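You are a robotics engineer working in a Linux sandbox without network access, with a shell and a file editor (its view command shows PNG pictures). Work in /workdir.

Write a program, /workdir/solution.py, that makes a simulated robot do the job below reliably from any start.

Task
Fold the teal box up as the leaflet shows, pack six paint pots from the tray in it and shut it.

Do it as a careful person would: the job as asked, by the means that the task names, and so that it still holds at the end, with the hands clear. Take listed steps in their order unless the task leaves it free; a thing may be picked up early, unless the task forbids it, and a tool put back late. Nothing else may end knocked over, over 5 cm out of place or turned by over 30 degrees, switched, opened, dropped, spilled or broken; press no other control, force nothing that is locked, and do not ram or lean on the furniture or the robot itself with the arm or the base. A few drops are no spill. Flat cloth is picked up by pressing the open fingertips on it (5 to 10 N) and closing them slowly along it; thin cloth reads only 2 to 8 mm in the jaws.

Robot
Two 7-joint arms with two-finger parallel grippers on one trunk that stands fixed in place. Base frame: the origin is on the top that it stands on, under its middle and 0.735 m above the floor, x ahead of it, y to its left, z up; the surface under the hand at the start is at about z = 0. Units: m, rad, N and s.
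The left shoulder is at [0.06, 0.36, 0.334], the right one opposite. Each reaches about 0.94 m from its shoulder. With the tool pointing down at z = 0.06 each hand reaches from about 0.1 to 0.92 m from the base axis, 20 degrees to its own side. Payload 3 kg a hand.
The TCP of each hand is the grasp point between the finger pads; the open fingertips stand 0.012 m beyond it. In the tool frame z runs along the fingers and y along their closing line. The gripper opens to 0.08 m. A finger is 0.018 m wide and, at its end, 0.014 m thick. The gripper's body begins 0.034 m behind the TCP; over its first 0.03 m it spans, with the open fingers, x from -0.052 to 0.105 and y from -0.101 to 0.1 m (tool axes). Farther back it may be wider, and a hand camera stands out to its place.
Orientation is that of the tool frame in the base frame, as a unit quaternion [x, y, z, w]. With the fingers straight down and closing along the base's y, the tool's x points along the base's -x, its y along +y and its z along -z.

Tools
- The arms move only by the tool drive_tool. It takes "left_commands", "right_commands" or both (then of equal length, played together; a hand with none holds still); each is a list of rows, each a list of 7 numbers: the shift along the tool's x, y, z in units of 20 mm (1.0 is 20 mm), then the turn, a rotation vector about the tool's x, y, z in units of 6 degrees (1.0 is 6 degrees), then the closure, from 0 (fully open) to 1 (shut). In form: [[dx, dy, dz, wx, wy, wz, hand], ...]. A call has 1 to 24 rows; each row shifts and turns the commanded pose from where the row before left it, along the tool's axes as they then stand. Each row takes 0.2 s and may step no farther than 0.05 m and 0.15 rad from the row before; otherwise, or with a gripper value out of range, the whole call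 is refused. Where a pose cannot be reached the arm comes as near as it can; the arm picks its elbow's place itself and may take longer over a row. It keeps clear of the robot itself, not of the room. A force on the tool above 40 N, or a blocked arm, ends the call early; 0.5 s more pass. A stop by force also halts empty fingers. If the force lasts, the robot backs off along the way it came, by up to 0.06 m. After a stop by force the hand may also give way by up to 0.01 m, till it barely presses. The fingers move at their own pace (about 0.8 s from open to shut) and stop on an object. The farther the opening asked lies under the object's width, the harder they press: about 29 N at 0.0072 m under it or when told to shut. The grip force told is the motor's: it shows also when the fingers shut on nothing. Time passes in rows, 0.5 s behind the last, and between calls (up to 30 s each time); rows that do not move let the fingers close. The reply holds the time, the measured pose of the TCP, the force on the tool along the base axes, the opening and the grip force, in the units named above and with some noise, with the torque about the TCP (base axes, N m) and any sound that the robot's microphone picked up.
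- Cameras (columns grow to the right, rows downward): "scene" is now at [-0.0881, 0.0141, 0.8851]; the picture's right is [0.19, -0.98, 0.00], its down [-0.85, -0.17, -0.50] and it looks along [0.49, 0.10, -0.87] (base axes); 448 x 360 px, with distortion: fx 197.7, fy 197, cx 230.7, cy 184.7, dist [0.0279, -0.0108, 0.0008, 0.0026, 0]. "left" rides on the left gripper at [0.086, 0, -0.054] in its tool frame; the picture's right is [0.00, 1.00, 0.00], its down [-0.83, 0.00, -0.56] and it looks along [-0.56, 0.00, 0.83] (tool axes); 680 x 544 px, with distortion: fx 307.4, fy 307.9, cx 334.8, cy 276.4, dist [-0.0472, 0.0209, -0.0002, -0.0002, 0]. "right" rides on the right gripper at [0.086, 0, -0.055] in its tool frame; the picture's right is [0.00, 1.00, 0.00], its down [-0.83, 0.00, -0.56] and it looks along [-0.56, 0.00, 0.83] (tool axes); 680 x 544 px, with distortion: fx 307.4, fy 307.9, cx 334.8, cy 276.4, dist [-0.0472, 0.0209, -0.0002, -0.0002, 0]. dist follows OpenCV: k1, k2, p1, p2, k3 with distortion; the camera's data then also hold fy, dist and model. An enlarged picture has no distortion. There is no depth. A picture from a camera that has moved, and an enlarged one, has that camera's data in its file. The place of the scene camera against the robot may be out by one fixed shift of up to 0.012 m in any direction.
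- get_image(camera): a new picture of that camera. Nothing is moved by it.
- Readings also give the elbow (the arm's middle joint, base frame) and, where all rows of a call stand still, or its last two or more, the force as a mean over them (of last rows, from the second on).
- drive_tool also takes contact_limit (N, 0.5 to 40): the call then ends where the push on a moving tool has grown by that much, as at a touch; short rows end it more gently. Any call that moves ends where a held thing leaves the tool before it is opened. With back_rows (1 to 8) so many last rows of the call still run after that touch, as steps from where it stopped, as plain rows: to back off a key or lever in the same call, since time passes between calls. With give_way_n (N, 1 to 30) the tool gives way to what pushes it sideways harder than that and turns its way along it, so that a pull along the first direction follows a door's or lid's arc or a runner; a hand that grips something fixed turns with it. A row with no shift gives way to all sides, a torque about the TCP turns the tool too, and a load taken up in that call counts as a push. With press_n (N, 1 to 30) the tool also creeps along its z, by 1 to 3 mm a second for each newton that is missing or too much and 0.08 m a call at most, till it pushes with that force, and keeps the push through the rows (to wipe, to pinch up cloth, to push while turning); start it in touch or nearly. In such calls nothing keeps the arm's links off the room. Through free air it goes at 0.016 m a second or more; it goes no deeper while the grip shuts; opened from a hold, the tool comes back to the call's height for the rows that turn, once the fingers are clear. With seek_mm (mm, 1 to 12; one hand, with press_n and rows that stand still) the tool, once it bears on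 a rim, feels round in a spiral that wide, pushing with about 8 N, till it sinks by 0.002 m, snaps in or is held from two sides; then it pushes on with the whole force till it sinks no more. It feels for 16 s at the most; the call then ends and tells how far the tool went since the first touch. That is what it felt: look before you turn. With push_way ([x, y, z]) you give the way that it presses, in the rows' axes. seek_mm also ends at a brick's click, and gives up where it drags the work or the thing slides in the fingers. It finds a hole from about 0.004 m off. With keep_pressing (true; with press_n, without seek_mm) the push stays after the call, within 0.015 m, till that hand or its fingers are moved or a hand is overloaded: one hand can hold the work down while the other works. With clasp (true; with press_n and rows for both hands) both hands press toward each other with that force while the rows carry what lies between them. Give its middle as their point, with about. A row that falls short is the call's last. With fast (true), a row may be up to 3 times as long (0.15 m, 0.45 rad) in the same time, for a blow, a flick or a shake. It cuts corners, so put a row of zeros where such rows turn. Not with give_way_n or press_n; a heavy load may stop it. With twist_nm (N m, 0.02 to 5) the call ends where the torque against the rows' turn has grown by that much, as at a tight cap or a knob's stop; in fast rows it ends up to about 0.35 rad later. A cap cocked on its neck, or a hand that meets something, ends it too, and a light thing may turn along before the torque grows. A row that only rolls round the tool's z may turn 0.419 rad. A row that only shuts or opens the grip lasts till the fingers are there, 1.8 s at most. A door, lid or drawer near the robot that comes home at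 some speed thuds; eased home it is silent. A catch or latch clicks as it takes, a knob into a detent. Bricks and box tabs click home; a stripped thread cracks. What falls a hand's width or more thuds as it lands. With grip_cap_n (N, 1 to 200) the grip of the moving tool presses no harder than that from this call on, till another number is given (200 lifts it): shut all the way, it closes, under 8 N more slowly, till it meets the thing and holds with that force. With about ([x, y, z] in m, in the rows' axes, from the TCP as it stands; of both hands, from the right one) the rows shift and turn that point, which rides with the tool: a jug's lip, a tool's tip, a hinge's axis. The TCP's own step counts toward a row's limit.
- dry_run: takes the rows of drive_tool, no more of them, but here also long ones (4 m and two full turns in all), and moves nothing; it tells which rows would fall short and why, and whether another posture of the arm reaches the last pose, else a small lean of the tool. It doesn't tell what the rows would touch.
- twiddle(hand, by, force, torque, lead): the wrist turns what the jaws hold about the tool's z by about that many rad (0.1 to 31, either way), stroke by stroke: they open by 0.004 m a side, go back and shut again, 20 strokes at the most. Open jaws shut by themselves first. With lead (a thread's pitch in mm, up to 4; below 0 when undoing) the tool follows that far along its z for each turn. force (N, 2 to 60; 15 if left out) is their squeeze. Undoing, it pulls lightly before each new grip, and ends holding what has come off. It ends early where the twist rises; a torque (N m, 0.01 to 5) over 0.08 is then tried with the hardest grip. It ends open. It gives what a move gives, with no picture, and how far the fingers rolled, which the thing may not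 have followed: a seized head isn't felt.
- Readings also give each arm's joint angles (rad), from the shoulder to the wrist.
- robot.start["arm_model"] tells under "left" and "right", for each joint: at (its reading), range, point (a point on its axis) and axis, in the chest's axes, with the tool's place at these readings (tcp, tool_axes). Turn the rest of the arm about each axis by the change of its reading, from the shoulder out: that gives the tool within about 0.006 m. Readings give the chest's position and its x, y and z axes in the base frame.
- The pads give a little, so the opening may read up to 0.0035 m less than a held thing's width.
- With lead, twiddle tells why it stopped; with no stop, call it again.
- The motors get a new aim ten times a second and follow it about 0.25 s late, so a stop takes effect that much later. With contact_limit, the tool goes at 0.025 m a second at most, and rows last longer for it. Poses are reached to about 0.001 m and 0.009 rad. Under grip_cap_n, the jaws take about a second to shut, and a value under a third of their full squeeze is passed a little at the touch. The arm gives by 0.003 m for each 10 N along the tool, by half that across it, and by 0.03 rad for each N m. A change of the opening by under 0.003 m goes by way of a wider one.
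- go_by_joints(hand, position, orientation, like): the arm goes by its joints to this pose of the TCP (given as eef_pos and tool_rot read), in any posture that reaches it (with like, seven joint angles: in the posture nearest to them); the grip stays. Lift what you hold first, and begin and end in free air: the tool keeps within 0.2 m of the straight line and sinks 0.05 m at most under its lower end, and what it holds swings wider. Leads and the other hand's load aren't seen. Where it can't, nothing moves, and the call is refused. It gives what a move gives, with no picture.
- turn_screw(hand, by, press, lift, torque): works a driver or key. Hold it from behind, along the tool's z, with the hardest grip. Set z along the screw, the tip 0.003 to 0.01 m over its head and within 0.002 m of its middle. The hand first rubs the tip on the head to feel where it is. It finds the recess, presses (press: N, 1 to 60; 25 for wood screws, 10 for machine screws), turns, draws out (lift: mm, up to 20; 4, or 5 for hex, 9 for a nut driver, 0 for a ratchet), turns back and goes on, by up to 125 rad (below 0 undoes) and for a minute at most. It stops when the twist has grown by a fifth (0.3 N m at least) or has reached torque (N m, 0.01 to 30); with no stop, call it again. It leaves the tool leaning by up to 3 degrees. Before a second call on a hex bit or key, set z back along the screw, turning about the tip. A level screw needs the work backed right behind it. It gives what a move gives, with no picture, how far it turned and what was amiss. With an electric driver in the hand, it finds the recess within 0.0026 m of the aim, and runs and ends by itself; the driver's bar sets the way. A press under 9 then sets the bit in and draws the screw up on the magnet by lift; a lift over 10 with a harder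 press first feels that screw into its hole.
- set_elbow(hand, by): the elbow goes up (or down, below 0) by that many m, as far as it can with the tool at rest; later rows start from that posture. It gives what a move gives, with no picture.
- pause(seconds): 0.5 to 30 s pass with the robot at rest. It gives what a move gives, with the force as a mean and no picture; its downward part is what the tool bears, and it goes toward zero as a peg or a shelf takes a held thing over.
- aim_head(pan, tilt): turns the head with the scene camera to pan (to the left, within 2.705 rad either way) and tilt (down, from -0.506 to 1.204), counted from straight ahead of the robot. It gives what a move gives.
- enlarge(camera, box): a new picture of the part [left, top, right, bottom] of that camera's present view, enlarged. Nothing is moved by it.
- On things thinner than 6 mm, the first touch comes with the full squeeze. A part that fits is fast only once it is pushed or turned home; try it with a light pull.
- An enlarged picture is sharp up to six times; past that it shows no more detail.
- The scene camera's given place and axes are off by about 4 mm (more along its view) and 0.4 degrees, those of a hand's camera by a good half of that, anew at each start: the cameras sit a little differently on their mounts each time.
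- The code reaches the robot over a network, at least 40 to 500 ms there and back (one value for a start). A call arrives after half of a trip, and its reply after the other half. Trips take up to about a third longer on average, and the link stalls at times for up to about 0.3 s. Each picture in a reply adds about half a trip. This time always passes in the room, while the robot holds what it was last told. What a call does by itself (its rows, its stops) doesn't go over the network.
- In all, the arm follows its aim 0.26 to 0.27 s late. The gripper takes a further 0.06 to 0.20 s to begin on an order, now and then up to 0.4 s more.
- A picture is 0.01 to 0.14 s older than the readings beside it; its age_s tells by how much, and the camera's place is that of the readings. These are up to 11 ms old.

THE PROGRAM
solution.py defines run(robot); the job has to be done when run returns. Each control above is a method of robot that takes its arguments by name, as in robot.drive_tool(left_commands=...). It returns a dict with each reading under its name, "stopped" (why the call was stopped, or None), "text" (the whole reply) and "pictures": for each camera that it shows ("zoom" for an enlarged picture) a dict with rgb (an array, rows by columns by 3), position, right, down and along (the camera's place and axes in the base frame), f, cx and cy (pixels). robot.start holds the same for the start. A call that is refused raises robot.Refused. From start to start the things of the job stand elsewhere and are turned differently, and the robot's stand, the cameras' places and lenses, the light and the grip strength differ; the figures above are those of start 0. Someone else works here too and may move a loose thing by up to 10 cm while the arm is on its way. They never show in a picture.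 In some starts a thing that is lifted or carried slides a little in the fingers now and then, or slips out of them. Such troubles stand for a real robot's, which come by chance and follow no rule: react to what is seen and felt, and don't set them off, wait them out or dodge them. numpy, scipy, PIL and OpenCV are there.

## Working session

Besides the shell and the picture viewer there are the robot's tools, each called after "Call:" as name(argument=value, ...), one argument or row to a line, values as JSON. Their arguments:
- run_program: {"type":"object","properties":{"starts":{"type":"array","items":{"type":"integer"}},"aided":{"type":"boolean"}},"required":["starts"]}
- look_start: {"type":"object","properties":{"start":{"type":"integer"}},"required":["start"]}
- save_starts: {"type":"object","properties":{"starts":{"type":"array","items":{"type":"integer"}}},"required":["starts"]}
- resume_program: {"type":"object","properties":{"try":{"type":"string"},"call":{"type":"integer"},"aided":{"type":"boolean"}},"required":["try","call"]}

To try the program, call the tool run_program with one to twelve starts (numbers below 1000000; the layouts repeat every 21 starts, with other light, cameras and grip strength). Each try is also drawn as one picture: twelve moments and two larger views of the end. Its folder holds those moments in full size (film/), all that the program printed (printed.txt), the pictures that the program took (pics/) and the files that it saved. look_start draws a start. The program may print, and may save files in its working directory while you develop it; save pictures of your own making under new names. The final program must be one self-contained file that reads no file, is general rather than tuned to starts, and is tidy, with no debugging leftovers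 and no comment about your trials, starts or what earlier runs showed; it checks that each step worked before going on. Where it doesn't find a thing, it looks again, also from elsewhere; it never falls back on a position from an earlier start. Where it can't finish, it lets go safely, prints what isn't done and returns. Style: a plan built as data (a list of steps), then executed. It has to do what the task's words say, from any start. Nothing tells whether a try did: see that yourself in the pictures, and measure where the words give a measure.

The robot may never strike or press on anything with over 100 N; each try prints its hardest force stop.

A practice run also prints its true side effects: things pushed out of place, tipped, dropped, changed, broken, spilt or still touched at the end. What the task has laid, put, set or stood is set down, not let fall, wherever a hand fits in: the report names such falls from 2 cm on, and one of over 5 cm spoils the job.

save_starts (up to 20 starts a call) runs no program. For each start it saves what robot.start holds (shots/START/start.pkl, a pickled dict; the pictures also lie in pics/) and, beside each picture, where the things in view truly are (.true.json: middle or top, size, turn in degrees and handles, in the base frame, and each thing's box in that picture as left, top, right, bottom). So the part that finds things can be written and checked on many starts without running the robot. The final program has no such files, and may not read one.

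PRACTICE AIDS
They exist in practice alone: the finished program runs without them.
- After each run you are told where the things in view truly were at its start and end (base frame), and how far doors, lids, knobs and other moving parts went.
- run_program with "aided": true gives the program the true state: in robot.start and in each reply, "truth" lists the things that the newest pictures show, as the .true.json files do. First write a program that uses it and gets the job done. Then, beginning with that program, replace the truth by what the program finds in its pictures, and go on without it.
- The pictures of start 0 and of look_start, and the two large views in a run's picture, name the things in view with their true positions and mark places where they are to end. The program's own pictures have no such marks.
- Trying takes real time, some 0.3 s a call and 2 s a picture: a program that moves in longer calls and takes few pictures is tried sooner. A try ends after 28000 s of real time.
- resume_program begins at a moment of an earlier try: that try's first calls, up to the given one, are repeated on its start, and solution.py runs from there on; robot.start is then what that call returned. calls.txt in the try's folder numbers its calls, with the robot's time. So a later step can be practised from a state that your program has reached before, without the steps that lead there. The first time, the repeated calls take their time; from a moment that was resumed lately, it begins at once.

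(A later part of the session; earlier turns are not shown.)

```bash
cd /workdir && cat src/40_vision.py src/50_rig.py
```

```text
# ---------------------------------------------------------------- seeing

CAMERAS = ("scene", "left", "right")
FOLDS = list(PANELS)[1:]
MOUNT_DOUBT = np.array([(7, 7, 9, 7, 7, 7)] + [(2.3, 2.3, 3.5, 4, 4, 4)] * 2) / 1000       # shift and turn, m and rad
EDGE_DOUBT = 2.5                # pixels; generous, since neighbours on one edge err alike


class View:
    """A picture without its distortion, where its camera stood, and which pixels the robot does not hide."""

    def __init__(self, camera, picture, mounts, balls):
        self.camera, self.f, self.centre = CAMERAS.index(camera), picture["f"], np.array([picture["cx"], picture["cy"]])
        self.told = np.array(picture["position"]), np.column_stack([picture[axis] for axis in ("right", "down", "along")])
        self.correct(mounts)
        rgb = np.asarray(picture["rgb"], np.float32)
        clear = np.ones(rgb.shape[:2], np.float32)
        if picture.get("dist") is not None:
            lens, plain = (np.array([[self.f, 0, self.centre[0]], [0, fy, self.centre[1]], [0, 0, 1]]) for fy in (picture["fy"], self.f))
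            rgb, clear = (cv2.undistort(image, lens, np.array(picture["dist"]), None, plain) for image in (rgb, clear))
        self.rgb = rgb
        rays = self.rays(np.stack(np.meshgrid(*(np.arange(1.5, size, 4) for size in clear.shape[::-1])), -1))
        toward = balls[:, :3] - self.position
        hidden = (rays @ toward.T > np.sqrt(np.maximum(length(toward) ** 2 - balls[:, 3] ** 2, 0))).any(-1)
        clear = (clear > 0.99) & (cv2.resize(hidden.astype(np.float32), clear.shape[::-1]) < 0.5)
        self.clear = ndimage.binary_erosion(clear, iterations=3).astype(np.float32)
        red, green, blue = cv2.split(cv2.GaussianBlur(rgb, (0, 0), 0.7))
        self.greener = green - red
        tint = self.greener / (green + red + 12) * (blue < 1.5 * green) * (blue > 0.55 * green)
        level = np.percentile(np.append(tint[tint > 0.16], np.full(500, 0.3)), 25)      # depends on the camera's colour cast
        self.teal = np.clip(10 * (tint - np.float32(level)) + 1.8, 0, 1)

    def pale(self):
        """Above zero where the picture is white or grey, below where it is wood or teal."""
        red, _, blue = cv2.split(cv2.GaussianBlur(self.rgb, (0, 0), 1))
        warmth = (red - blue) / (red + blue + 12)
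        table = self.pixels(np.array(list(itertools.product(np.linspace(0.1, 0.45, 20), np.linspace(-0.3, 0.45, 40), [0]))))[None]
        wood = np.median(sample(warmth, table)[sample(self.clear * (1 - self.teal), table) > 0.99])
        return (np.clip((wood - warmth) / 0.1, 0, 1) * (1 - self.teal) - 0.5) * self.clear

    def shows(self, points):
        return sample(self.clear, self.pixels(points)[None])[0] > 0.99

    def frame(self, points):
        """The part of the picture to enlarge for some points, as left, top, right and bottom."""
        pixels, size = self.pixels(points), np.array(self.clear.shape[::-1])
        half = size / 2 * np.clip(((np.ptp(pixels, axis=0) + 16) / size).max(), 0.17, 1)
        middle = np.clip((pixels.min(0) + pixels.max(0)) / 2, half, size - half)
        return [int(edge) for edge in (*middle - half, *middle + half)]

    def correct(self, mounts):
        (position, axes), mount = self.told, mounts[self.camera]
        self.position, self.axes = position + axes @ mount[:3], axes @ Rotation.from_rotvec(mount[3:]).as_matrix()

    def pixels(self, points):
        local = (points - self.position) @ self.axes
        return self.centre + self.f * local[..., :2] / np.maximum(local[..., 2:], 1e-3)

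    def rays(self, pixels):
        return unit((pixels - self.centre) / self.f @ self.axes[:, :2].T + self.axes[:, 2])


def sample(image, pixels):
    """The values of an image at a table of pixels; zero outside it."""
    return cv2.remap(image, pixels.astype(np.float32), None, cv2.INTER_LINEAR)


def gathered(layers, points, weights, places):
    """What a weighted pattern of points gathers from some (view, image) layers, at each of several places on the table."""
    cloud = points @ inverse(turn(UP, places[:, 2])) + (places * (1, 1, 0))[:, None]
    return sum(sample(image, view.pixels(cloud)) for view, image in layers) @ weights


def best_place(layers, points, weights, middle, spread, rng):
    step = np.array([0.02, 0.02, 6])
    places = middle + spread * rng.uniform(-1, 1, (int(np.clip(4 * np.prod(spread / step), 500, 20000)), 3))
    for shrink in 0.6 ** np.arange(7):
        places = places[np.argsort(-gathered(layers, points, weights, places))[:60]]
        places = np.vstack([places, np.tile(places, (8, 1)) + rng.normal(0, 0.6 * shrink * step, (480, 3))])
    return places[0]


def plate(middle, *halves):
    """The pattern of a pale rectangle: points just inside its outline, which count for it, and just outside."""
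    margins, ring = np.array([-25, -10, -3, 3, 10, 25]), along_outline(SQUARE[:, :2], 0.2)
    points = [middle + ring @ (halves + margin * MM * unit(halves)) for margin in margins]
    return np.concatenate(points), np.repeat(-np.sign(margins), len(ring)) * 2 / len(margins) / len(ring)


SHEET = np.array([0, LEAFLET_SLANT, LEAFLET_SIZE[2]]) / 2
PLATES = {"leaflet": plate(SHEET, SHEET, LEAFLET_SIZE * X / 2), "tray": plate(TRAY_SIZE * UP / 2, TRAY_SIZE * X / 2, TRAY_SIZE * Y / 2)}


def find_lids(view):
    """The middles of the pots' lids, each a dot of colour in a white ring."""
    grid = np.stack(np.meshgrid(*(np.arange(*TABLE_CORNERS[::2, i], MM) for i in (0, 1)), LID_HEIGHT), -1)[:, :, 0]
    white = np.log(sample(cv2.GaussianBlur(view.rgb, (0, 0), 0.6).min(2), view.pixels(grid)) + 8)

    def around(radius, count):
        shifts = np.rint(radius * heading(np.arange(count) * 360 / count)[:, :2]).astype(int)
        return np.sort([np.roll(white, shift, (0, 1)) for shift in shifts], axis=0)

    ring, dot = around(15.3, 16), np.concatenate([around(9, 12), around(4, 4)])
    likeness = (ring[3] - dot.max(0) - np.ptp(dot, axis=0) / 2) * sample(view.clear, view.pixels(grid))
    rim = cv2.GaussianBlur(around(13.5, 32).mean(0) - around(10.5, 32).mean(0), (0, 0), 1)
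    labels, count = ndimage.label(ndimage.binary_dilation(likeness > 0.25, iterations=4))
    return [np.average(grid[labels == i], axis=0, weights=np.exp(20 * rim[labels == i])) for i in range(1, count + 1)]


def distinct(lids):
    return [lid for i, lid in enumerate(lids) if all(length(lid - other) > 0.025 for other in lids[:i])]


def slabs():
    """Each panel as the planes around it, with which of them are teal, and as points on its edges, with their directions."""
    planes, teal, edges = [], [], []
    for index, (name, panel) in enumerate(PANELS.items()):
        starts, ends = panel.outline, np.roll(panel.outline, -1, 0)
        outward = np.cross(unit(ends - starts), UP)
        outward *= np.sign(np.sum(outward * (starts - starts.mean(0)), 1))[:, None]
        creases = [other for fold, other in PANELS.items() if other.parent and name in (fold, other.parent)]
        rows = [((0, 0, 1, CARD), True), ((0, 0, -1, 0), True)]
        for a, b, normal in zip(starts, ends, outward):
            rows.append(((*normal, normal @ a), any(abs((a - c.hinge) @ c.out) + abs((b - c.hinge) @ c.out) < 1 for c in creases)))
            count = int(length(b - a) / 9)
            edges += [(index, *(a + (b - a) * (i + 0.5) / count)[:2], z, *unit(b - a)) for i in range(count) for z in (0, CARD)]
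        rows += rows[:1] * (10 - len(rows))
        planes.append([plane for plane, _ in rows])
        teal.append([painted for _, painted in rows])
    edges = np.array(edges)
    return np.array(planes), np.array(teal), edges[:, 0].astype(int), edges[:, 1:4], edges[:, 4:]


SLAB_PLANES, SLAB_TEAL, EDGE_PANEL, EDGE_POINTS, EDGE_DIRECTIONS = slabs()


def hangs_on(name, fold):
    return name is not None and (name == fold or hangs_on(PANELS[name].parent, fold))


MOVED_BY = np.array([[hangs_on(name, fold) for fold in FOLDS] for name in PANELS])

# Points of the box at which teal should end in a view, their panels and pixels, the ways out of the teal and how far off it ends.
Edges = namedtuple("Edges", "points panels pixels normals misses")


class Sighting:
    """A state of the box, compared with the borders of the teal in some views."""

    def __init__(self, box, views, reach=4):
        self.box, self.views = box, views
        R, t = (np.array(column) for column in zip(*box.frames().values()))
        self.R, self.t = box.axes @ R, box.world(t)
        self.edges = [self.match(view, reach) for view in views]
        self.panels = np.concatenate([edges.panels for edges in self.edges])
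        self.met = np.exp(-(np.concatenate([edges.misses for edges in self.edges]) / 3) ** 2)
        self.score, self.agreement = np.sum(self.met - 0.35), self.met.sum() / (len(self.met) + 10)

    def cast(self, view, pixels):
        """Which panel each pixel should show, or -1, and whether it should be teal."""
        normals = SLAB_PLANES[..., :3] @ inverse(self.R)
        ahead = SLAB_PLANES[..., 3] * MM + apply(normals, self.t - view.position)
        slope = normals.astype(np.float32) @ view.rays(pixels).T.astype(np.float32) + np.float32(1e-9)
        depth = ahead[..., None].astype(np.float32) / slope
        entries = np.where(slope < 0, depth, 0)
        entry = entries.max(1)
        entry[entry >= np.where(slope < 0, np.inf, depth).min(1)] = np.inf
        panel, each = entry.argmin(0), np.arange(len(pixels))
        hit = np.isfinite(entry[panel, each])
        return np.where(hit, panel, -1), hit & SLAB_TEAL[panel, entries[panel, :, each].argmax(1)]

    def match(self, view, reach):
        points = apply(self.R[EDGE_PANEL], EDGE_POINTS * MM) + self.t[EDGE_PANEL]
        pixels = view.pixels(points)
        normals = unit(view.pixels(points + apply(self.R[EDGE_PANEL], EDGE_DIRECTIONS * MM)) - pixels + 1e-9) @ [[0, 1], [-1, 0]]
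        seen = np.flatnonzero(view.shows(points))
        (panel, teal), (other_panel, other_teal) = (self.cast(view, pixels[seen] + side * normals[seen]) for side in (-0.4, 0.4))
        normals[seen[other_teal]] *= -1
        seen = seen[(teal != other_teal) & ((panel == EDGE_PANEL[seen]) | (other_panel == EDGE_PANEL[seen]))]
        seen = seen[self.cast(view, pixels[seen] - 3 * normals[seen])[1] & ~self.cast(view, pixels[seen] + 1.5 * normals[seen])[1]]
        steps = np.arange(-reach - 2, reach + 2.1, 0.5)
        lines = pixels[:, None] + steps[:, None] * normals[:, None]
        greener, inside, clear = (sample(image, lines)[seen] for image in (view.greener, view.teal, view.clear))
        drop = greener[:, 1:-5] - greener[:, 5:-1]
        before, peak, after = drop[:, :-2], drop[:, 1:-1], drop[:, 2:]
        ends = ((peak >= before) & (peak > after) & (peak > 0.25 * greener[:, :-8]) & (inside[:, :-8] > 0.5)
                & (inside[:, 7:-1] < 0.8) & (clear[:, 4:-4] > 0.99))
        misses = np.where(ends, steps[4:-4] + (after - before) / (4 * np.maximum(2 * peak - before - after, 1e-6)), 1000)
        misses = misses[np.arange(len(seen)), abs(misses).argmin(1)]
        return Edges(points[seen], EDGE_PANEL[seen], pixels[seen], normals[seen], misses)

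    def equations(self, tolerance):
        """The weighted misses, and how they change with the box's place, its folds and the cameras' mounts."""
        hinges = apply(self.R[1:], np.array([PANELS[name].hinge for name in FOLDS]) * MM) + self.t[1:]
        axes = apply(self.R[1:], np.cross([PANELS[name].out for name in FOLDS], UP))
        blocks = []
        for view, (points, panels, pixels, normals, misses) in zip(self.views, self.edges):
            local = (points - view.position) @ view.axes
            slope = np.column_stack([view.f * normals, np.sum((view.centre - pixels) * normals, 1)]) / local[:, 2:]
            pull = slope @ view.axes.T
            yaw = np.cross(points - self.box.origin, pull)[:, 2]
            folds = np.sum(np.cross(points[:, None] - hinges, pull[:, None]) * axes, 2) * MOVED_BY[panels]
            mounts = np.zeros((len(points), 6 * len(CAMERAS)))
            mounts[:, 6 * view.camera:6 * view.camera + 6] = -np.hstack([slope, np.cross(local, slope)])
            weight = np.maximum(1 - (misses / tolerance) ** 2, 0) / EDGE_DOUBT
            blocks.append(weight[:, None] * np.column_stack([pull[:, :2], np.radians(yaw), np.radians(folds), mounts, misses]))
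        table = np.vstack(blocks)
        return table[:, :-1], table[:, -1]


class Fit(namedtuple("Fit", "sighting doubt fold_doubts mounts knowledge")):
    """A sighting at its best, how uncertain its place and its folds are, and what is known of the mounts with it."""

    def sure(self, folds=()):
        return self.sighting.agreement > 0.62 and self.doubt < 0.002 and all(self.fold_doubts[name] < 3 for name in folds)


class Eyes:
    """Finds things in views, and learns from the box how each camera really sits on its mount."""

    def __init__(self, rng):
        self.rng = rng
        self.mounts, self.knowledge = np.zeros((len(CAMERAS), 6)), np.diag(MOUNT_DOUBT.ravel() ** -2)

    def fit(self, box, views, changed, reaches=(14, 10, 7, 5, 3, 3)):
        folds = np.array([box.folds.get(name, 0) for name in FOLDS])
        prior = np.concatenate([box.place, folds * (folds > 2), self.mounts.ravel()])
        doubt = np.array([0.02, 0.02, 5, *np.where(np.isin(FOLDS, changed), 12, np.where(folds > 2, 4, 0.1))])
        known, state, own = linalg.block_diag(np.diag(doubt ** -2), self.knowledge), prior, len(doubt)
        for reach in (*reaches, None):
            box = Box(*state[:3], zip(FOLDS, state[3:]))
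            for view in views:
                view.correct(state[own:].reshape(-1, 6))
            if reach:
                J, misses = Sighting(box, views, reach).equations(reach)
                covariance = np.linalg.inv(J.T @ J + known)
                state = state + covariance @ (J.T @ misses + known @ (prior - state))
        doubt = np.sqrt(np.diag(np.linalg.inv((J.T @ J + known)[:own, :own])))
        return Fit(Sighting(box, views), length(doubt[:3] * PLACE_SCALE), dict(zip(FOLDS, doubt[3:])),
                   state[own:].reshape(-1, 6), np.linalg.inv(covariance[own:, own:]))

    def find_box(self, box, views, spread, changed=()):
        """The best fit within a spread of places around the box. A fold that changed, or that fits badly, is tried at all angles."""
        def better(old, new):
            return new if new.sighting.score > old.sighting.score and new.sighting.met.sum() > old.sighting.met.sum() + 3 else old

        fit = self.fit(box, views, changed)
        if fit.sighting.agreement < 0.75:
            layers = [(view, cv2.GaussianBlur((view.teal - 0.5) * view.clear, (0, 0), 2)) for view in views]
            points = box.local(box.points())[::7] * MM
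            for twist in range(20 - spread[2], spread[2], 40):
                place = best_place(layers, points, np.ones(len(points)), box.place + twist * UP, (*spread[:2], 20), self.rng)
                fit = better(fit, self.fit(box.moved(place), views, changed))
        for index, name in enumerate(FOLDS, 1):
            found = fit.sighting
            met = found.met[found.panels == index]
            if met.sum() < 0.5 * len(met) + (5 if name in changed else -3):
                boxes = [found.box.folded({name: angle}) for angle in range(0, 121, 4)]
                fit = better(fit, self.fit(max(boxes, key=lambda box: Sighting(box, views).score), views, changed, (7, 5, 3, 3)))
        return fit

    def find_plate(self, name, view, middle, spread):
        """The place of the leaflet or the tray, and which share of its outline is seen there and at the spread's middle."""
        layers = [(view, view.pale())]
        place = best_place(layers, *PLATES[name], middle, spread, self.rng)
        return place, *gathered(layers, *PLATES[name], np.array([place, middle]))

    def learn(self, fit):
        self.mounts, self.knowledge = fit.mounts, fit.knowledge


# ---------------------------------------------------------------- driving the robot

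class Rig:
    """Turns tool poses into the robot's rows, and keeps track of what each hand was last told."""

    def __init__(self, robot):
        self.robot, self.now, self.heard = robot, robot.start, ""
        self.aim = {hand: self.pose(hand) for hand in HANDS}
        self.gap = {hand: min(self.opening(hand), WIDE_OPEN) for hand in HANDS}

    def pose(self, hand):
        return np.array(self.now[hand + "_eef_pos"]), Rotation.from_quat(self.now[hand + "_tool_rot"]).as_matrix()

    def joints(self, hand):
        return np.array(self.now[hand + "_joint angles"])

    def force(self, hand):
        return np.array(self.now.get(hand + "_mean force", self.now[hand + "_force"]))

    def opening(self, hand):
        return self.now[hand + "_opening"] / MM

    def squeezes(self, hand):
        return self.opening(hand) > max(self.gap[hand], 0.5) + 1 and self.now[hand + "_grip_force"] > 5

    def take(self, reply, may_stop=False):
        self.now = reply
        self.heard += str(reply.get("heard", ""))
        if reply["stopped"]:
            self.aim = {hand: self.pose(hand) for hand in HANDS}
            if not may_stop:
                raise Failed(reply["stopped"])

    def row(self, hand, shift=(0, 0, 0), rotation=(0, 0, 0)):
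        closure = np.clip(1 - self.gap[hand] / WIDE_OPEN, 0, 1)
        return [float(v) for v in (*np.divide(shift, 0.02), *np.degrees(rotation) / 6, closure)]

    def send(self, hand, rows, may_stop=False, **options):
        for i in range(0, len(rows), 24):
            self.take(self.robot.drive_tool(**{hand + "_commands": rows[i:i + 24]}, **options),
                      may_stop or "contact_limit" in options)
            if self.now["stopped"]:
                return
        if "press_n" in options:
            self.aim[hand] = self.pose(hand)
        self.check_aim(hand)

    def drive(self, hand, ways, rest=0, **options):
        rows = []
        for way in ways:
            p, R = self.aim[hand]
            self.aim[hand], self.gap[hand] = (way.p, way.R), way.gap
            rotation = Rotation.from_matrix(R.T @ way.R).as_rotvec()
            n = int(np.ceil(max(length(way.p - p) / (0.2 * way.speed), length(rotation) / 0.12, 0.5)))
            rows += [self.row(hand, (way.p - p) / n @ R @ Rotation.from_rotvec(rotation * i / n).as_matrix(), rotation / n)
                     for i in range(n)]
        try:
            self.send(hand, rows + [self.row(hand)] * rest, **options)
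        except Failed as stop:
            if not (self.gap[hand] and "left the tool" in str(stop)):       # card may slide out of jaws that are ajar
                raise
            passed = np.argmin([length(way.p - self.aim[hand][0]) for way in ways])
            self.drive(hand, ways[passed + 1:] or ways[-1:], rest, **options)

    def reaches(self, plans):
        """Whether the robot agrees that each hand gets through its ways, one hand after the other."""
        rows = {hand + "_commands": [] for hand in plans}
        for hand, ways in plans.items():
            for (p, R, *_), way in zip([self.aim[hand]] + ways, ways):
                step = (way.p - p) @ R, Rotation.from_matrix(R.T @ way.R).as_rotvec()
                for each in plans:
                    rows[each + "_commands"].append(self.row(each, *step) if each == hand else self.row(each))
        misses = re.findall(r"short by ([\d.]+) m and ([\d.]+) rad", self.robot.dry_run(**rows)["text"])
        return all(float(metres) < 0.002 and float(radians) < 0.04 for metres, radians in misses)

    def shift(self, hand, by, speed=0.12, **options):
        p, R = self.aim[hand]
        self.drive(hand, [Way(p + by, R, self.gap[hand], speed, None)], **options)

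    def lift(self, hand, to):
        """Go straight up to a height from a pose in which the arm may be bent by its own push."""
        p, R = self.aim[hand]
        count = int(np.ceil((to - p[2]) / 0.024))
        if count > 0:
            self.take(self.robot.drive_tool(**{hand + "_commands": [self.row(hand, (to - p[2]) / count * UP @ R)] * count}))
            self.aim[hand] = self.pose(hand)

    def grip(self, hand, gap, **options):
        self.gap[hand] = gap
        self.send(hand, [self.row(hand)], **options)

    def downward(self, hand):
        return [float(v) for v in -UP @ self.aim[hand][1]]

    def press(self, hand, newtons):
        for may_stop in (True, True, False):
            self.send(hand, [self.row(hand)] * 3, may_stop, press_n=newtons, push_way=self.downward(hand), keep_pressing=True)
            if not self.now["stopped"]:
                return

    def bear(self, hand, gaps, newtons, shift=np.zeros(3), **options):
        """Keep a hard push on while the jaws go through some gaps. A stop by force only ends this one push."""
        rows = []
        for self.gap[hand] in gaps:
            rows.append(self.row(hand, shift @ self.aim[hand][1] / len(gaps)))
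        if newtons:
            options.update(press_n=newtons, keep_pressing=True)
        self.take(self.robot.drive_tool(**{hand + "_commands": rows}, **options), may_stop=True)
        self.aim[hand] = self.pose(hand)

    def swing(self, hand, arm, q):
        """Go to a posture by the joints; False if the robot will not."""
        (p,), (R,) = arm.tool_pose(q[None])
        try:
            self.take(self.robot.go_by_joints(hand=hand, position=p.tolist(), like=q.tolist(),
                                              orientation=Rotation.from_matrix(R).as_quat().tolist()))
        except self.robot.Refused:
            return False
        self.aim[hand] = p, R
        self.check_aim(hand)
        return True

    def check_aim(self, hand):
        if length(self.pose(hand)[0] - self.aim[hand][0]) > 0.014:
            self.aim[hand] = self.pose(hand)
            raise Failed(f"the {hand} hand fell short of its aim")
```

```bash
cd /workdir && cat src/60_planner.py
```

```text
# ---------------------------------------------------------------- choosing postures and routes

PARKED = {"left": (0.36, 0.50, 0.31), "right": (0.36, -0.48, 0.31)}
WRIST_FROM_BASE, PALM_FROM_BASE = 0.25, 0.153   # the robot keeps a wrist so far from its own base, a palm from the other
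FOLDED_ELBOW = 2.83                             # it does not go by its joints to a posture with the elbow bent more

# Lists of ways in the box's frame, from free air to free air, and whether the fingers may touch raised card on them.
Path = namedtuple("Path", "legs cost touches", defaults=(True,))
Option = namedtuple("Option", "cost hand path q")       # q: the joints at each way that names its folds


def key_ways(path):
    return [way for leg in path.legs for way in leg if way.folds]


def penalty(room, least, plenty):
    return np.where(room >= least, (np.maximum(plenty - room, 0) / (plenty - least)) ** 2, np.inf)


def blocks_room(p, R, blocks, points):
    """How far the blocks of a tool keep from points on the middle of a card, for each of several tool poses."""
    if not len(points):
        return np.ones(len(p))
    local = ((points - p[:, None]) @ R / MM).astype(np.float32)
    room = np.min([block_distance(local, low, high).min(1) for low, high in blocks.astype(np.float32)], axis=0)
    return (room - CARD / 2) * MM


def unlike(options, tried):
    return [option for option in options if option.hand != tried.hand or length(option.q[0] - tried.q[0]) > 0.3]


class Planner:
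    def __init__(self, arms, room, rng):
        self.arms, self.room, self.rng = arms, room, rng
        self.whim = 0                   # random cost added to each path, so that a new try goes another way
        self.radius = arms["left"].radius
        link = arms["left"].link
        self.inner, self.moving, self.outer = link < 3, link > 1, link > 4
        self.wrist, self.palm = np.argmin(length(arms["left"].centre - arms["left"].points[4])), np.argmax(link == 6) + np.arange(1, 4)
        self.apart = np.add.outer(self.radius, self.radius)
        self.parked = {}
        for hand in HANDS:
            q = arms[hand].postures(np.array([PARKED[hand]]), pointing_down(90)[None])[0]
            self.parked[hand] = q[np.argmin(abs(q[:, [0, 2, 4]]).sum(1))]

    def between(self, a, b):
        """Least gap between each set of balls in a and each set in b."""
        gaps = spatial.distance.cdist(a.reshape(-1, 3), b.reshape(-1, 3)).reshape(*a.shape[:2], *b.shape[:2])
        return (gaps - self.apart[:, None]).min((1, 3))

    def berth(self, option, other):
        """How far an arm keeps, all along its path, from the other one in a given posture."""
        return self.between(self.arms[option.hand].balls(option.q), self.arms[OTHER[option.hand]].balls(other[None])).min()

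    def hiders(self, joints, gaps, camera):
        """Balls, each as centre and radius, around all of the robot that can stand in a camera's way."""
        balls = [(0, 0, 0.04, 0.055), (0.045, 0, 0.09, 0.035), (-0.05, 0, 0.09, 0.035)]
        for hand, arm in self.arms.items():
            (p,), (R,) = arm.tool_pose(joints[hand][None])
            balls += [(*arm.points[0][:2], z, 0.075) for z in (0.04, 0.12, 0.2)]
            balls += [(*p + R @ (0, side * (gaps[hand] / 2 + y), z) * MM, radius * MM)
                      for side in (-1, 1) for y, z, radius in FINGER_BALLS]
            if hand == camera:
                balls += [(*p + R @ (0, y, -55) * MM, 0.029) for y in range(-100, 101, 20)]
            else:
                balls += list(np.column_stack([arm.balls(joints[hand][None])[0], np.maximum(1.1 * arm.radius, 0.058 * (arm.link == 4))]))
        return np.array(balls)

    def arm_rooms(self, hand, q):
        """How far the arm keeps from the room, from itself and from what the robot forbids."""
        balls = self.arms[hand].balls(q)
        room = (self.room.distance(balls[:, self.moving]) - self.radius[self.moving]).min(1)
        own = length(balls[:, self.outer, None] - balls[:, None, self.inner]) - self.radius[self.inner]
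        wrist = length((balls[:, self.wrist] - self.arms[hand].points[0])[:, :2]) - WRIST_FROM_BASE
        palm = length((balls[:, self.palm] - self.arms[OTHER[hand]].points[0])[..., :2]).min(1) - PALM_FROM_BASE
        return [room, (own.min(2) - self.radius[self.outer]).min(1), wrist, palm]

    def strain(self, hand, q):
        arm = self.arms[hand]
        cost = penalty(arm.slack(q), 0.04, 0.3) + penalty(q[:, 3], 0.75, 1.2) + 0.08 * abs(q[:, 4]) + 0.03 * abs(q[:, 2])
        cost += penalty(length(np.sin(q[:, [1, 5]])), 0.12, 0.25)       # shoulder and wrist both straight
        good = np.isfinite(cost)
        cost[good] += penalty(np.min(self.arm_rooms(hand, q[good]), axis=0), 0.008, 0.045)
        return cost

    def hand_cost(self, box, ways, pots, touches):
        """What speaks against each of several tool poses, whichever arm takes it. All have the same folds."""
        p, R, gap = (np.array(column) for column in list(zip(*ways))[:3])
        p, R = box.world(p), box.axes @ R
        points = np.concatenate([box.folded(folds).raised_points() for folds in ways[0].folds] + [pots])
        body = p[:, None] + corners(HAND_BLOCKS) * MM @ inverse(R)
        room = np.minimum(body[..., 2] - CARD * MM, self.room.tray_distance(body)).min(1)
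        good = room > 0
        room[good] = np.minimum(room[good], blocks_room(p[good], R[good], HAND_BLOCKS, points))
        for width in np.unique(gap):
            good = (gap == width) & (room > 0)
            blocks = finger_blocks(width)
            tips = p[good, None] + corners(blocks) * MM @ inverse(R[good])
            room[good] = np.min([room[good], self.room.tray_distance(tips).min(1), self.room.distance(tips).min(1) - 0.003,
                                 blocks_room(p[good], R[good], blocks, pots if touches else points),
                                 np.maximum(TABLE_LEFT - tips[..., 1], tips[..., 2] - 0.01).min(1)], axis=0)
        return penalty(room, 0.0005, 0.008)

    def options(self, box, paths, hands=HANDS, spare=None):
        """The paths that a hand can follow, each in its best postures, cheapest first."""
        keys = [key_ways(path) for path in paths]
        pots, keep = self.room.pot_points(spare), max(2, 300 // len(paths))
        base = np.zeros(len(paths))
        for ways in zip(*keys):
            alive = np.flatnonzero(np.isfinite(base))
            if len(alive):
                base[alive] = np.maximum(base[alive], self.hand_cost(box, [ways[i] for i in alive], pots, paths[0].touches))
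        base += [path.cost + self.whim * self.rng.random() for path in paths]
        alive = np.flatnonzero(np.isfinite(base))
        P, R = (np.array([[way[k] for way in ways] for ways in keys]) for k in (0, 1))
        P, R, found = box.world(P), box.axes @ R, []
        for hand in hands:
            q, index = self.arms[hand].postures(P[alive, 0], R[alive, 0])
            index, cost = alive[index], np.where(q[:, 3] < FOLDED_ELBOW, self.strain(hand, q), np.inf)
            order = np.lexsort((cost, index))
            rank = np.arange(len(order)) - np.searchsorted(index[order], index[order])
            order = order[(rank < keep) & np.isfinite(cost[order])]
            Q, index, cost = [q[order]], index[order], cost[order]
            for t in range(1, P.shape[1]):
                Q.append(self.arms[hand].follow(np.where(np.isfinite(cost)[:, None], Q[-1], np.nan), P[index, t], R[index, t]))
                cost = np.maximum(cost, self.strain(hand, Q[-1]))
            cost += 0.2 * np.ptp(np.array(Q)[..., 4], axis=0)
            found += [Option(c + base[i], hand, paths[i], q) for c, i, q in zip(cost, index, np.stack(Q, 1)) if c < np.inf]
        return sorted(found, key=lambda option: option.cost)

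    def choices(self, box, works, holds=(), hands=HANDS, spare=None):
        """Ways to do a move, best first: its cost, the holding hand's option if there is one, the working hand's."""
        works = self.options(box, works, hands, spare)
        if holds and works:
            holds = self.options(box, holds, {OTHER[work.hand] for work in works})
            for least in (0.012, 0.016, 0.022, 0.03):
                cost, hold, work = self.pair(works, holds, least)
                if cost < np.inf:
                    yield cost, hold, work
                    works, holds = unlike(works, work), unlike(holds, hold)
        else:
            works = [work._replace(cost=work.cost + penalty(self.berth(work, self.parked[OTHER[work.hand]]), 0.008, 0.045))
                     for work in works[:500]]
            works = sorted((work for work in works if work.cost < np.inf), key=lambda work: work.cost)
            for _ in range(6):
                if works:
                    yield works[0].cost, works[0]
                    works = unlike(works, works[0])

    def pair(self, works, holds, least):
        """The cheapest working and holding option whose arms keep so far apart."""
        bound, found = np.inf, (None, None)
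        for hand in HANDS:
            theirs = [option for option in holds if option.hand != hand][:900]
            if not theirs:
                continue
            balls = self.arms[OTHER[hand]].balls(np.array([option.q[-1] for option in theirs]))
            for work in [option for option in works if option.hand == hand][:120]:
                cost, crowding = work.cost + np.array([option.cost for option in theirs]), np.zeros(len(theirs))
                for pose in self.arms[hand].balls(work.q)[::-1]:
                    alive = cost + crowding < bound
                    if alive.any():
                        crowding[alive] = np.maximum(crowding[alive], penalty(self.between(pose[None], balls[alive])[0], least, 0.045))
                best = np.argmin(cost + crowding)
                if cost[best] + crowding[best] < bound:
                    bound, found = cost[best] + crowding[best], (theirs[best], work)
        return bound, *found

    def route(self, hand, start, goal, other, points, gap, direct):
        """Postures that lead from start to goal by straight joint moves, or None. other: the other arm's joints."""
        arm, other = self.arms[hand], self.arms[OTHER[hand]].balls(other[None])
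        blocks = np.concatenate([HAND_BLOCKS, finger_blocks(gap), [[(-20, -20, 0), (20, 20, 30)]]])

        def rooms(q):
            p, R = arm.tool_pose(q)
            balls, body = arm.balls(q), p[:, None] + corners(blocks) * MM @ inverse(R)
            leaflet = np.minimum((self.room.leaflet_distance(balls) - self.radius).min(1), self.room.leaflet_distance(body).min(1))
            return np.column_stack([self.between(balls, other)[:, 0], leaflet - 0.015, body[..., 2].min(1) - 0.03,
                                    blocks_room(p, R, blocks, points), *self.arm_rooms(hand, q)])

        ends = rooms(np.array([start, goal]))
        least = np.minimum(ends.min(0) - 0.003, 0.022)
        if ends[1, 0] < 0.005:
            return None

        def clear(a, b):
            q = np.linspace(a, b, 3 + int(length(b - a) / 0.07))
            p = arm.tool_pose(q)[0]
            return (length(p - np.linspace(p[0], p[-1], len(p))).max() < 0.17 and p[:, 2].min() > p[[0, -1], 2].min() - 0.035
                    and (rooms(q) > least).all())

        if direct and clear(start, goal):
            return [goal]
        p, R = arm.tool_pose(np.array([start, goal]))
        rng = self.rng
        end = rng.integers(2, size=80)
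        lifted = arm.follow(np.array([start, goal])[end], p[end] + rng.uniform((-0.1, -0.15, 0), (0.1, 0.15, 0.2), (80, 3)), R[end])
        between = start + rng.uniform(0, 1, (400, 1)) * (goal - start) + rng.normal(0, 0.4, (400, 7))
        nodes = np.vstack([lifted, between])
        nodes = nodes[(arm.slack(nodes) > 0.08) & (nodes[:, 3] < FOLDED_ELBOW)]
        nodes = nodes[(rooms(nodes) > np.maximum(least, 0.01)).all(1) & (arm.tool_pose(nodes)[1][:, 2, 2] < -0.6)]
        nodes = np.vstack([start, goal, nodes[:150]])
        cost = spatial.distance.cdist(nodes, nodes) + 0.5
        cost[0, 1], checked = np.inf, set()
        for _ in range(300):
            before = csgraph.dijkstra(cost, indices=0, return_predecessors=True)[1]
            if before[1] < 0:
                break
            chain = [1]
            while chain[0]:
                chain.insert(0, before[chain[0]])
            for edge in zip(chain, chain[1:]):
                if edge not in checked and not clear(*nodes[list(edge)]):
                    cost[edge] = np.inf
                    break
                checked.add(edge)
            else:
                return list(nodes[chain[1:]])
        return None
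```

```bash
cd /workdir && cat src/70_moves.py
```

```text
# ---------------------------------------------------------------- the ways to make each move

AS_IT_IS = [{}]
HOVER = 85                      # height of the fingertips between moves
SKIM = 0.7                      # their height over the table when they catch a flat edge
DRAG_SPEED = 0.01               # m/s at which flat card slides without chattering
EAR_TURN = 143                  # degrees to which pinching jaws can turn an ear
POT_GRASP = 12                  # how far they reach down a pot
POT_RELEASE = 45                # the gap to which they open inside the box
POT_CARRY = 95                  # height of a pot's lid on its way into the box
PACKING = [(-27, 39, 160), (-51, 2, 110), (-6, 1, 46), (-30, -36, 167), (40, 19, 120), (30, -24, 15)]


def spring_back(degrees):
    """Where a crease comes to rest after it was folded so far."""
    return max(0.0, 0.6 * (degrees - 15))


def above(p, height=HOVER + TIP):
    return np.array([p[0], p[1], height])


def lean_cost(lean):
    return 0.5 * (length(lean) / 30) ** 2


def hold_paths(area, states, rng, height=CARD, count=1500):
    """A fingertip presses somewhere on a rectangle of level card, clear of the panels in all the given states."""
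    paths = []
    for _ in range(count):
        spot = np.append(rng.uniform(*area), height)
        lean = heading(rng.uniform(0, 360)) * rng.uniform(0, 32)
        R = pointing_down(rng.uniform(0, 360), lean)
        gap = WIDE_OPEN if abs(R[2, 1]) > 0.1 and rng.random() < 0.5 else 0
        p = spot - fingertip(R, -UP, gap)
        down = [Way(above(p, p[2] + HOVER), R, gap, folds=AS_IT_IS), Way(p + 30 * UP, R, gap, folds=AS_IT_IS),
                Way(p + 10 * UP, R, gap), Way(p + 3 * UP, R, gap, 0.02)]
        paths.append(Path([down, [Way(p, R, gap, folds=states)]], lean_cost(lean), False))
    return paths


def view_paths(middle, closing):
    """The hand hovers high over a spot, turned to about a given bearing, for its camera's sake."""
    return [Path([[Way(above(middle + (x, y, 0), 190), pointing_down(closing + skew), folds=AS_IT_IS)]],
                 np.hypot(x, y) / 100 + abs(skew) / 50, False)
            for x, y, skew in itertools.product(range(-120, 121, 40), range(-120, 121, 40), (-20, 0, 20))]


def brace_paths(box):
    """The two fingertips come down on the two back ears and close, which draws both sides upright."""
    paths = []
    y = 73.2 + 45 * np.cos(np.radians(np.mean([box.folds[side + " back ear"] for side in HANDS])))
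    for half, lean in itertools.product((0, 180), (0, 8, 15, 22, 30)):
        R = pointing_down(half, lean * Y)

        def at(z, gap, **more):
            return Way(np.array([0, y, z]) - TIP * R[:, 2], R, gap, **more)

        down = [at(HOVER, 80, folds=AS_IT_IS), at(63, 80)] + [at(z, gap, speed=0.012) for z, gap in np.linspace((54, 80), (41, 42), 10)]
        paths.append(Path([down, [at(43, 42, folds=AS_IT_IS)]], lean_cost(2 * lean * Y)))
    return paths


def on_arc(panel, angle, radius, along, under):
    """A point at a radius from a flat-lying hinge, so far under the middle plane of the panel folded by angle."""
    R = turn(np.cross(panel.out, UP), angle)
    return panel.hinge + along * np.cross(panel.out, UP) + R @ (radius * panel.out - under * UP)


def facing(panel, skews, side_leans, out_leans):
    """Tool axes whose closing line points about across a hinge, each with its cost."""
    for half, skew, side, out in itertools.product((0, 180), skews, side_leans, out_leans):
        lean = side * np.cross(panel.out, UP) + out * panel.out
        yield pointing_down(bearing(panel.out) + half + skew, lean), lean_cost(lean) + 0.2 * bool(skew)


def places_along(name):
    return (-55, -25, 0, 25, 55) if "side" in name else (-15, 0, 15)


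def pry_paths(name, to=65, bite=8):
    """A fingertip bites the free edge of a flat panel and leads it up around its hinge."""
    panel, paths = PANELS[name], []
    for (R, cost), along in itertools.product(facing(panel, (0,), (0, -15, 15, -28, 28), (0,)), places_along(name)):
        edge = fingertip(R, -panel.out - 0.5 * UP)
        under = CARD / 2 - SKIM - edge[2] + fingertip(R, -UP)[2]
        low, free = (on_arc(panel, a, panel.reach + r, along, under) - edge for a, r in ((0, 7), (to - 15, 12)))
        down = [Way(above(low), R, folds=AS_IT_IS), Way(low + 10 * UP, R), Way(low + 3.5 * UP, R, 0, 0.02)]
        lift = [Way(on_arc(panel, a, panel.reach - bite, along, under) - edge, R, 0, 0.04 if a else 0.012,
                    [{name: a}] if a == to else None) for a in np.linspace(0, to, 10)]
        leave = [Way(free, R, 0, 0.05), Way(above(free), R, folds=AS_IT_IS)]
        paths.append(Path([down, [Way(low, R, 0, 0.005, AS_IT_IS)], lift[:1], lift[1:], leave], cost + (along / 80) ** 2))
    return paths


def sweep_paths(box, name, to):
    """A fingertip gets behind a half-raised panel, folds it well past upright and lets it come back."""
    panel, start, paths = PANELS[name], box.folds[name], []
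    for (R, cost), along in itertools.product(facing(panel, (0, 45, 90, 135), (0, -22, 22), (0, 15)), places_along(name)):
        edge = fingertip(R, -panel.out - UP)

        def at(angle):
            if angle < 90:
                return on_arc(panel, angle, panel.reach, along, CARD / 2) - 10 * UP - edge
            return on_arc(panel, angle, panel.reach - 10, along, CARD / 2) - edge

        first, last = at(start) + 14 * panel.out, at(spring_back(to) - 12)
        down = [Way(above(first), R, folds=AS_IT_IS), Way(first, R, folds=AS_IT_IS)]
        fold = [Way(at(a), R, 0, 0.05 if i < 11 else 0.015, [{name: a}] if i in (6, 12) else None)
                for i, a in enumerate(np.linspace(start, to, 13))]
        back = [Way(at(a), R, 0, 0.06) for a in np.linspace(to, spring_back(to) - 12, 6)[1:]]
        paths.append(Path([down, fold, back, [Way(above(last + 10 * panel.out), R)]], cost))
    return paths


def ear_paths(box, name, to=EAR_TURN):
    """The jaws pinch an upright ear from above and turn it around its hinge."""
    panel, paths = PANELS[name], []
    start, rest = box.folds.get(name, 0), spring_back(to)
    for half, lean in itertools.product((0, 180), (0, -12, 12)):
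        def at(angle, gap, height=28, **more):
            R = turn(UP, angle * np.sign(panel.hinge[0] * panel.hinge[1]))
            tool = R @ pointing_down(half, lean * panel.out)
            return Way(above(panel.hinge + 46 * R @ panel.out, height) - TIP * tool[:, 2], tool, gap, **more)

        down = [at(start, 56, HOVER, folds=AS_IT_IS), at(start, 56, folds=AS_IT_IS)]
        fold = [at(a, 0, folds=[{name: a}] if i % 4 == 3 else None) for i, a in enumerate(np.linspace(start, to, 25)[1:])]
        back = [at(a, 0) for a in np.linspace(to, rest, 11)[1:]]
        paths.append(Path([down, fold + back, [at(rest, 24, HOVER, folds=[{name: rest}])]], lean_cost(lean * X)))
    return paths


def clamp_paths(name):
    """The open jaws straddle a side and clamp its back ear flat against it, so that the ear stays in for good."""
    paths = []
    for half, lean in itertools.product((0, 180), (0, -15, 15, -28, 28)):
        R = pointing_down(half, lean * Y)

        def at(y, gap, z=30, **more):
            return Way(np.array([PANELS[name].hinge[0], y, z]) - TIP * R[:, 2], R, gap, **more)

        down = [at(110, 78, z, folds=AS_IT_IS) for z in (HOVER, 30)]
        fold = [at(y, gap, speed=0.05) for y, gap in ((58, 78), (52, 66), (47, 54), (43, 42), (40, 30), (38, 20), (38, 11))]
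        fold[-1] = fold[-1]._replace(folds=[{name: 170}])
        paths.append(Path([down, fold, fold[-2::-1] + [at(88, 78), at(88, 78, HOVER, folds=AS_IT_IS)]], lean_cost(lean * Y)))
    return paths


def rolled(*degrees):
    return dict(zip(("front wall", "wall top", "inner wall"), degrees))


FRONT_UP = [    # leading edge of the fingertip (y, z) and the folds of the front's three creases
    (-180, 12, (0, 0, 25)), (-163, 38, (6, 6, 40)), (-138, 61, (20, 10, 50)), (-118, 70, (30, 10, 58)),
    (-100, 77, (45, 10, 58)), (-77, 80, (62, 10, 58)), (-55, 78, (78, 10, 58)), (-37, 73, (91, 10, 58))]
ROLL_OVER = [   # tip of the inner finger's pad (y, z), gap between the pads and the folds
    (-152, 66, 36, (31, 0, 42)), (-114, 80, 36, (51, 4, 58)), (-72, 80, 36, (75, 8, 66)), (-54, 70, 36, (88, 9, 72)),
    (-46, 58, 40, (91, 11, 82)), (-46, 48, 40, (91, 13, 100)), (-50, 42, 34, (91, 16, 110)), (-60, 42, 21, (91, 22, 118)),
    (-72, 42, 0, (91, 35, 124))]


def front_paths():
    """A fingertip gets behind the raised inner wall and pushes the whole front up against the ears."""
    paths = []
    for (R, cost), x in itertools.product(facing(PANELS["front wall"], (0, 90), (0, -15, 15), (0, 12, 24)), (-15, 0, 15)):
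        def at(y, z, **more):
            return Way(np.array([x, y, z]) - fingertip(R, Y - UP), R, **more)

        down = [at(-196, z, folds=AS_IT_IS) for z in (HOVER, 10)]
        push = [at(y, z, speed=0.05, folds=[rolled(*folds)] if i % 2 else None) for i, (y, z, folds) in enumerate(FRONT_UP)]
        paths.append(Path([down, push, [at(-70, 84, speed=0.07), at(-140, 84, speed=0.07), at(-150, 115, folds=AS_IT_IS)]], cost))
    return paths


def roll_paths():
    """One finger pushes the inner wall over the ears and down, while the other backs the front wall."""
    paths = []
    for (R, cost), x in itertools.product(facing(PANELS["front wall"], (0,), (0,), (0,)), (-12, 0, 12)):
        def at(y, z, gap, **more):
            return Way(np.array([x, y - gap / 2, z]) - TIP * R[:, 2], R, gap, **more)

        down = [at(-185, z, 36, folds=AS_IT_IS) for z in (110, 56)]
        over = [at(y, z, gap, speed=0.04 if i < 3 else 0.02, folds=None if i % 3 else [rolled(*folds)])
                for i, (y, z, gap, folds) in enumerate(ROLL_OVER)]
        paths.append(Path([down, over, [at(-55, HOVER, 36, folds=[rolled(90, 88, 92)])]], cost + abs(x) / 100))
    return paths


def raise_paths(to=68):
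    """The jaws pinch a standing wing and swing the lid up around the foot of the back wall."""
    paths, hinge = [], PANELS["back wall"].hinge
    for x, y, half, lean in itertools.product((-79.5, 79.5), (200, 220), (0, 180), (26, 34, 42)):
        tool = pointing_down(half, lean * Y)

        def at(angle, gap, back=0, **more):
            R = turn(X, angle)
            return Way(hinge + R @ ((x, y, 33) - back * tool[:, 2] - hinge), R @ tool, gap, 0.08, **more)

        rest = spring_back(to)
        down = [at(0, 40, back, folds=AS_IT_IS) for back in (70, 0)]
        up = [at(a, 0, folds=[{"back wall": a}] if i % 6 == 5 else None) for i, a in enumerate(np.linspace(0, to, 19)[1:])]
        back = [at(a, 0) for a in np.linspace(to, rest, 9)[1:]]
        paths.append(Path([down, up + back, [at(rest, 30, 70, folds=[{"back wall": rest}])]], abs(lean - 34) / 40))
    return paths


# Swing of the lid from flat (0) to shut (180), the rear fingertip's distance from its end, lean, gap and the flap's fold.
LID_OVER = [(20, 7, 50, 80, 59), (50, 17, 47, 80, 59), (65, 24, 42, 80, 59), (80, 28, 34, 80, 59), (92, 30, 27, 80, 59),
            (104, 30, 20, 80, 59), (116, 30, 15, 80, 59), (128, 30, 12, 80, 59), (142, 30, 9, 80, 59), (156, 30, 6, 80, 59)]
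FLAP_IN = [(156, 40, 6, 64, 59), (156, 40, -2, 64, 59), (156, 39, -7, 58, 72), (157, 38, -11, 51, 85),
           (157, 37, -14, 42, 98), (158, 36, -16, 33, 112), (162, 36, -20, 33, 112), (166, 35, -23, 33, 110)]
LID_DOWN = [(168, 33, -10, 56, 100), (172, 33, 0, 56, 97), (176, 33, 4, 56, 94), (179.5, 33, 4, 56, 90)]


def lid_folds(swing, flap):
    """How a swing of the lid is shared between its two creases."""
    back = np.interp(swing, (0, 30, 85, 115, 180), (0, 30, 76, 89, 90))
    return {"back wall": back, "lid": swing - back, "lid flap": flap}


def steady_paths(rng, count=1200):
    """A fingertip presses on an end of the front wall, from outside so that the lid and its flap can come down."""
    paths, states = [], [lid_folds(row[0], row[-1]) for row in FLAP_IN[1::2]]
    for _ in range(count):
        side = rng.choice((-1, 1))
        lean = heading(side * rng.uniform(20, 90) - 90) * rng.uniform(20, 55)
        R = pointing_down(rng.uniform(0, 360), lean)
        p = np.array([side * 78, RIM_Y, RIM_HEIGHT]) - fingertip(R, -UP)
        down = [Way(p + 60 * UP, R, folds=AS_IT_IS), Way(p + 10 * UP, R), Way(p + 3 * UP, R, 0, 0.02)]
        paths.append(Path([down, [Way(p + 7 * UP, R, folds=states)]], lean_cost(lean / 2), False))
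    return paths


def shut_paths(box):
    """The rear finger pushes the lid over and down, and the front finger tucks the flap in behind the front wall."""
    paths, start = [], box.folds["back wall"] + box.folds.get("lid", 0)
    swings = np.linspace(start, LID_OVER[-1][0], 13)
    rows = np.column_stack([swings] + [np.interp(swings, *np.array(LID_OVER).T[[0, k]]) for k in range(1, 5)])
    for x, half, side in itertools.product((-40, -20, 0, 20, 40), (90, 270), (0, -10, 10, -20, 20)):
        def at(swing, back, lean, gap, flap, off=(0, 0, 0), speed=0.07, checked=False):
            R, t = Box(0, 0, 0, lid_folds(swing, flap)).frames()["lid"]
            tool = turn(X, -lean) @ pointing_down(half, side * X)
            along = R @ Y if swing > 90 - lean else turn(X, -lean) @ UP
            tip = R @ (x, 270.5, 0) + t - back * along + off
            p = tip - TIP * tool[:, 2] - gap / 2 * tool[:, 1] * np.sign(tool[1, 1])
            return Way(p, tool, gap, speed, [lid_folds(swing, flap)] if checked else None)

        down = [at(*rows[0], off=off, checked=True) for off in ((0, 40, 80), (0, 30, 10), (0, 8, -4))]
        over = [at(*row, checked=i % 4 == 0) for i, row in enumerate(rows)]
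        tuck, shut = ([at(*row, speed=0.02, checked=row is table[-1]) for row in table] for table in (FLAP_IN, LID_DOWN))
        leave = [at(*LID_DOWN[-1], off=(0, 0, 60), checked=True)]
        paths.append(Path([down, over, tuck, shut, leave], lean_cost(2 * side * X) + abs(x) / 200))
    return paths


def next_spot(packed, rng):
    """Where the next pot goes and the jaws' bearing there, in the roomiest packing of all that are still to come."""
    jaws, tips = corners(finger_blocks(POT_RELEASE)) * (1, 1, 0), finger_blocks(POT_RELEASE)[[0, 3]]

    def gaps(spots):
        places, found = [np.append(place[:2], 0) for place in packed], []
        for x, y, closing in spots.reshape(-1, 3):
            place, R = np.array([x, y, 0]), turn(UP, closing - 90)
            others = np.reshape(places, (-1, 3)) - place
            found += [INSIDE - abs(place + jaws @ R.T).max(0)[:2], INSIDE - POT_RADIUS - 8 - abs(place[:2]),
                      length(others) - 2 * POT_RADIUS - 1, *(block_distance(others @ R, *tip) - POT_RADIUS for tip in tips)]
            places.append(place)
        return np.concatenate(found)

    def improved(spots):
        return optimize.minimize(lambda v: -v[-1], np.append(spots, 0), method="SLSQP", options={"maxiter": 30, "ftol": 0.01},
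                                 constraints={"type": "ineq", "fun": lambda v: gaps(v[:-1]) - v[-1]}).x[:-1]

    best = improved(PACKING[len(packed):])
    for _ in range(15):
        if gaps(best).min() < 2:
            guess = rng.uniform((-50, -38, 0), (50, 38, 180), (POTS - len(packed), 3))
            best = max(best, improved(guess), key=lambda spots: gaps(spots).min())
    return best[:3]


def pot_paths(lid, goal, bearings, leans=(0, -10, 10)):
    """The jaws take a pot by its lid, lift it just over the walls and set it down, turned to one of some bearings."""
    paths = []
    for take, put, lean, gap in itertools.product(range(0, 360, 20), bearings, leans, (60, 48)):
        def at(top, closing, gap, speed=0.12, folds=AS_IT_IS):
            R = pointing_down(closing) @ turn(Y, lean)
            return Way(top - (POT_GRASP + 8) * UP - (TIP + 8) * R[:, 2], R, gap, speed, folds)

        start, end, twist = above(lid, POT_CARRY), above(goal, POT_CARRY), wrap(put - take)
        across = [at(start + s * (end - start), take + s * twist, 2 * POT_RADIUS) for s in (0, 0.33, 0.67, 1)]
        paths.append(Path([[at(start, take, gap), at(lid, take, gap, 0.06)],
                           across + [at(goal + 10 * UP, put, 2 * POT_RADIUS, 0.06, None)],
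                           [at(goal, put, POT_RELEASE, 0.01)], [at(end, put, POT_RELEASE, folds=None)]],
                          abs(lean) / 20 + abs(twist) / 400 + (60 - gap) / 12, False))
    return paths


def taken_along(boxes, way):
    """A tool pose that goes along with the box to each of its later places, in the frame of the first."""
    return [way._replace(p=boxes[0].local(box.world(way.p)), R=boxes[0].axes.T @ box.axes @ way.R) for box in boxes[1:]]


def drag_paths(boxes, rng, count=500):
    """Both open fingertips press on flat card and take it through a series of places.

    The table rubs at the corners of the panel pressed on, so the card turns along best under tips near those.
    """
    first, last = boxes[0], boxes[-1]
    flat = [PANELS[name].outline[:, :2] for name, (R, _) in first.frames().items() if R[2, 2] > 0.999 and len(PANELS[name].outline) == 4]
    low, high = np.array([np.sort(outline, axis=0)[1:3] for outline in flat]).swapaxes(0, 1)
    twist, paths = np.radians(abs(last.place[2] - first.place[2])), []
    while len(paths) < count:
        R, p = pointing_down(rng.uniform(0, 360)), np.append(rng.uniform(low.min(0), high.max(0)), CARD)
        tips = p + np.outer((-1, 1), R[:, 1]) * (WIDE_OPEN + FINGER_THICKNESS) / 2
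        inside = np.minimum(tips[:, None, :2] - low, high - tips[:, None, :2]).min(2)
        if inside.max(1).min() < 12:
            continue
        on = inside.argmax(1)
        spread = ((tips[:, :2] - low[on]) * (high[on] - tips[:, :2])).sum(1) * twist ** 2
        slip = np.mean(spread / (spread + (length(last.world(tips) - first.world(tips)) / MM) ** 2 + 1))
        lean = rng.choice((-7, 7, -20, 20))
        R = R @ turn(Y, lean)
        p = p - fingertip(R, -UP)
        down = [Way(above(p), R, WIDE_OPEN, folds=AS_IT_IS), Way(p + 10 * UP, R, WIDE_OPEN),
                Way(p + 3 * UP, R, WIDE_OPEN, 0.02, AS_IT_IS)]
        along = taken_along(boxes, Way(p, R, WIDE_OPEN, DRAG_SPEED, AS_IT_IS))
        paths.append(Path([down, along, taken_along(boxes, down[0])[-1:]], 5 * slip + lean_cost(lean * X), False))
    return paths


def carry_paths(boxes):
    """The jaws pinch a standing wall and slide the box through a series of places."""
    first, paths = boxes[0], []
    walls = [PANELS[name] for name in ("left side", "right side") if first.folds.get(name, 0) > 55]
    if first.folds.get("wall top", 0) > 70:
        walls.append(PANELS["front wall"]._replace(hinge=-73.2 * Y))
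    for wall, along in itertools.product(walls, (-30, 0, 30)):
        for R, cost in facing(wall, (0,), (0, -18, 18), (0,)):
            p = above(wall.hinge + along * np.cross(wall.out, UP), 28) - TIP * R[:, 2]
            down = [Way(q, R, 56, folds=AS_IT_IS) for q in (above(p), p)]
            slide = taken_along(boxes, Way(p, R, 0, 0.07, AS_IT_IS))
            paths.append(Path([down, slide, taken_along(boxes, Way(above(p), R, 40, folds=AS_IT_IS))[-1:]], cost))
    return paths
```

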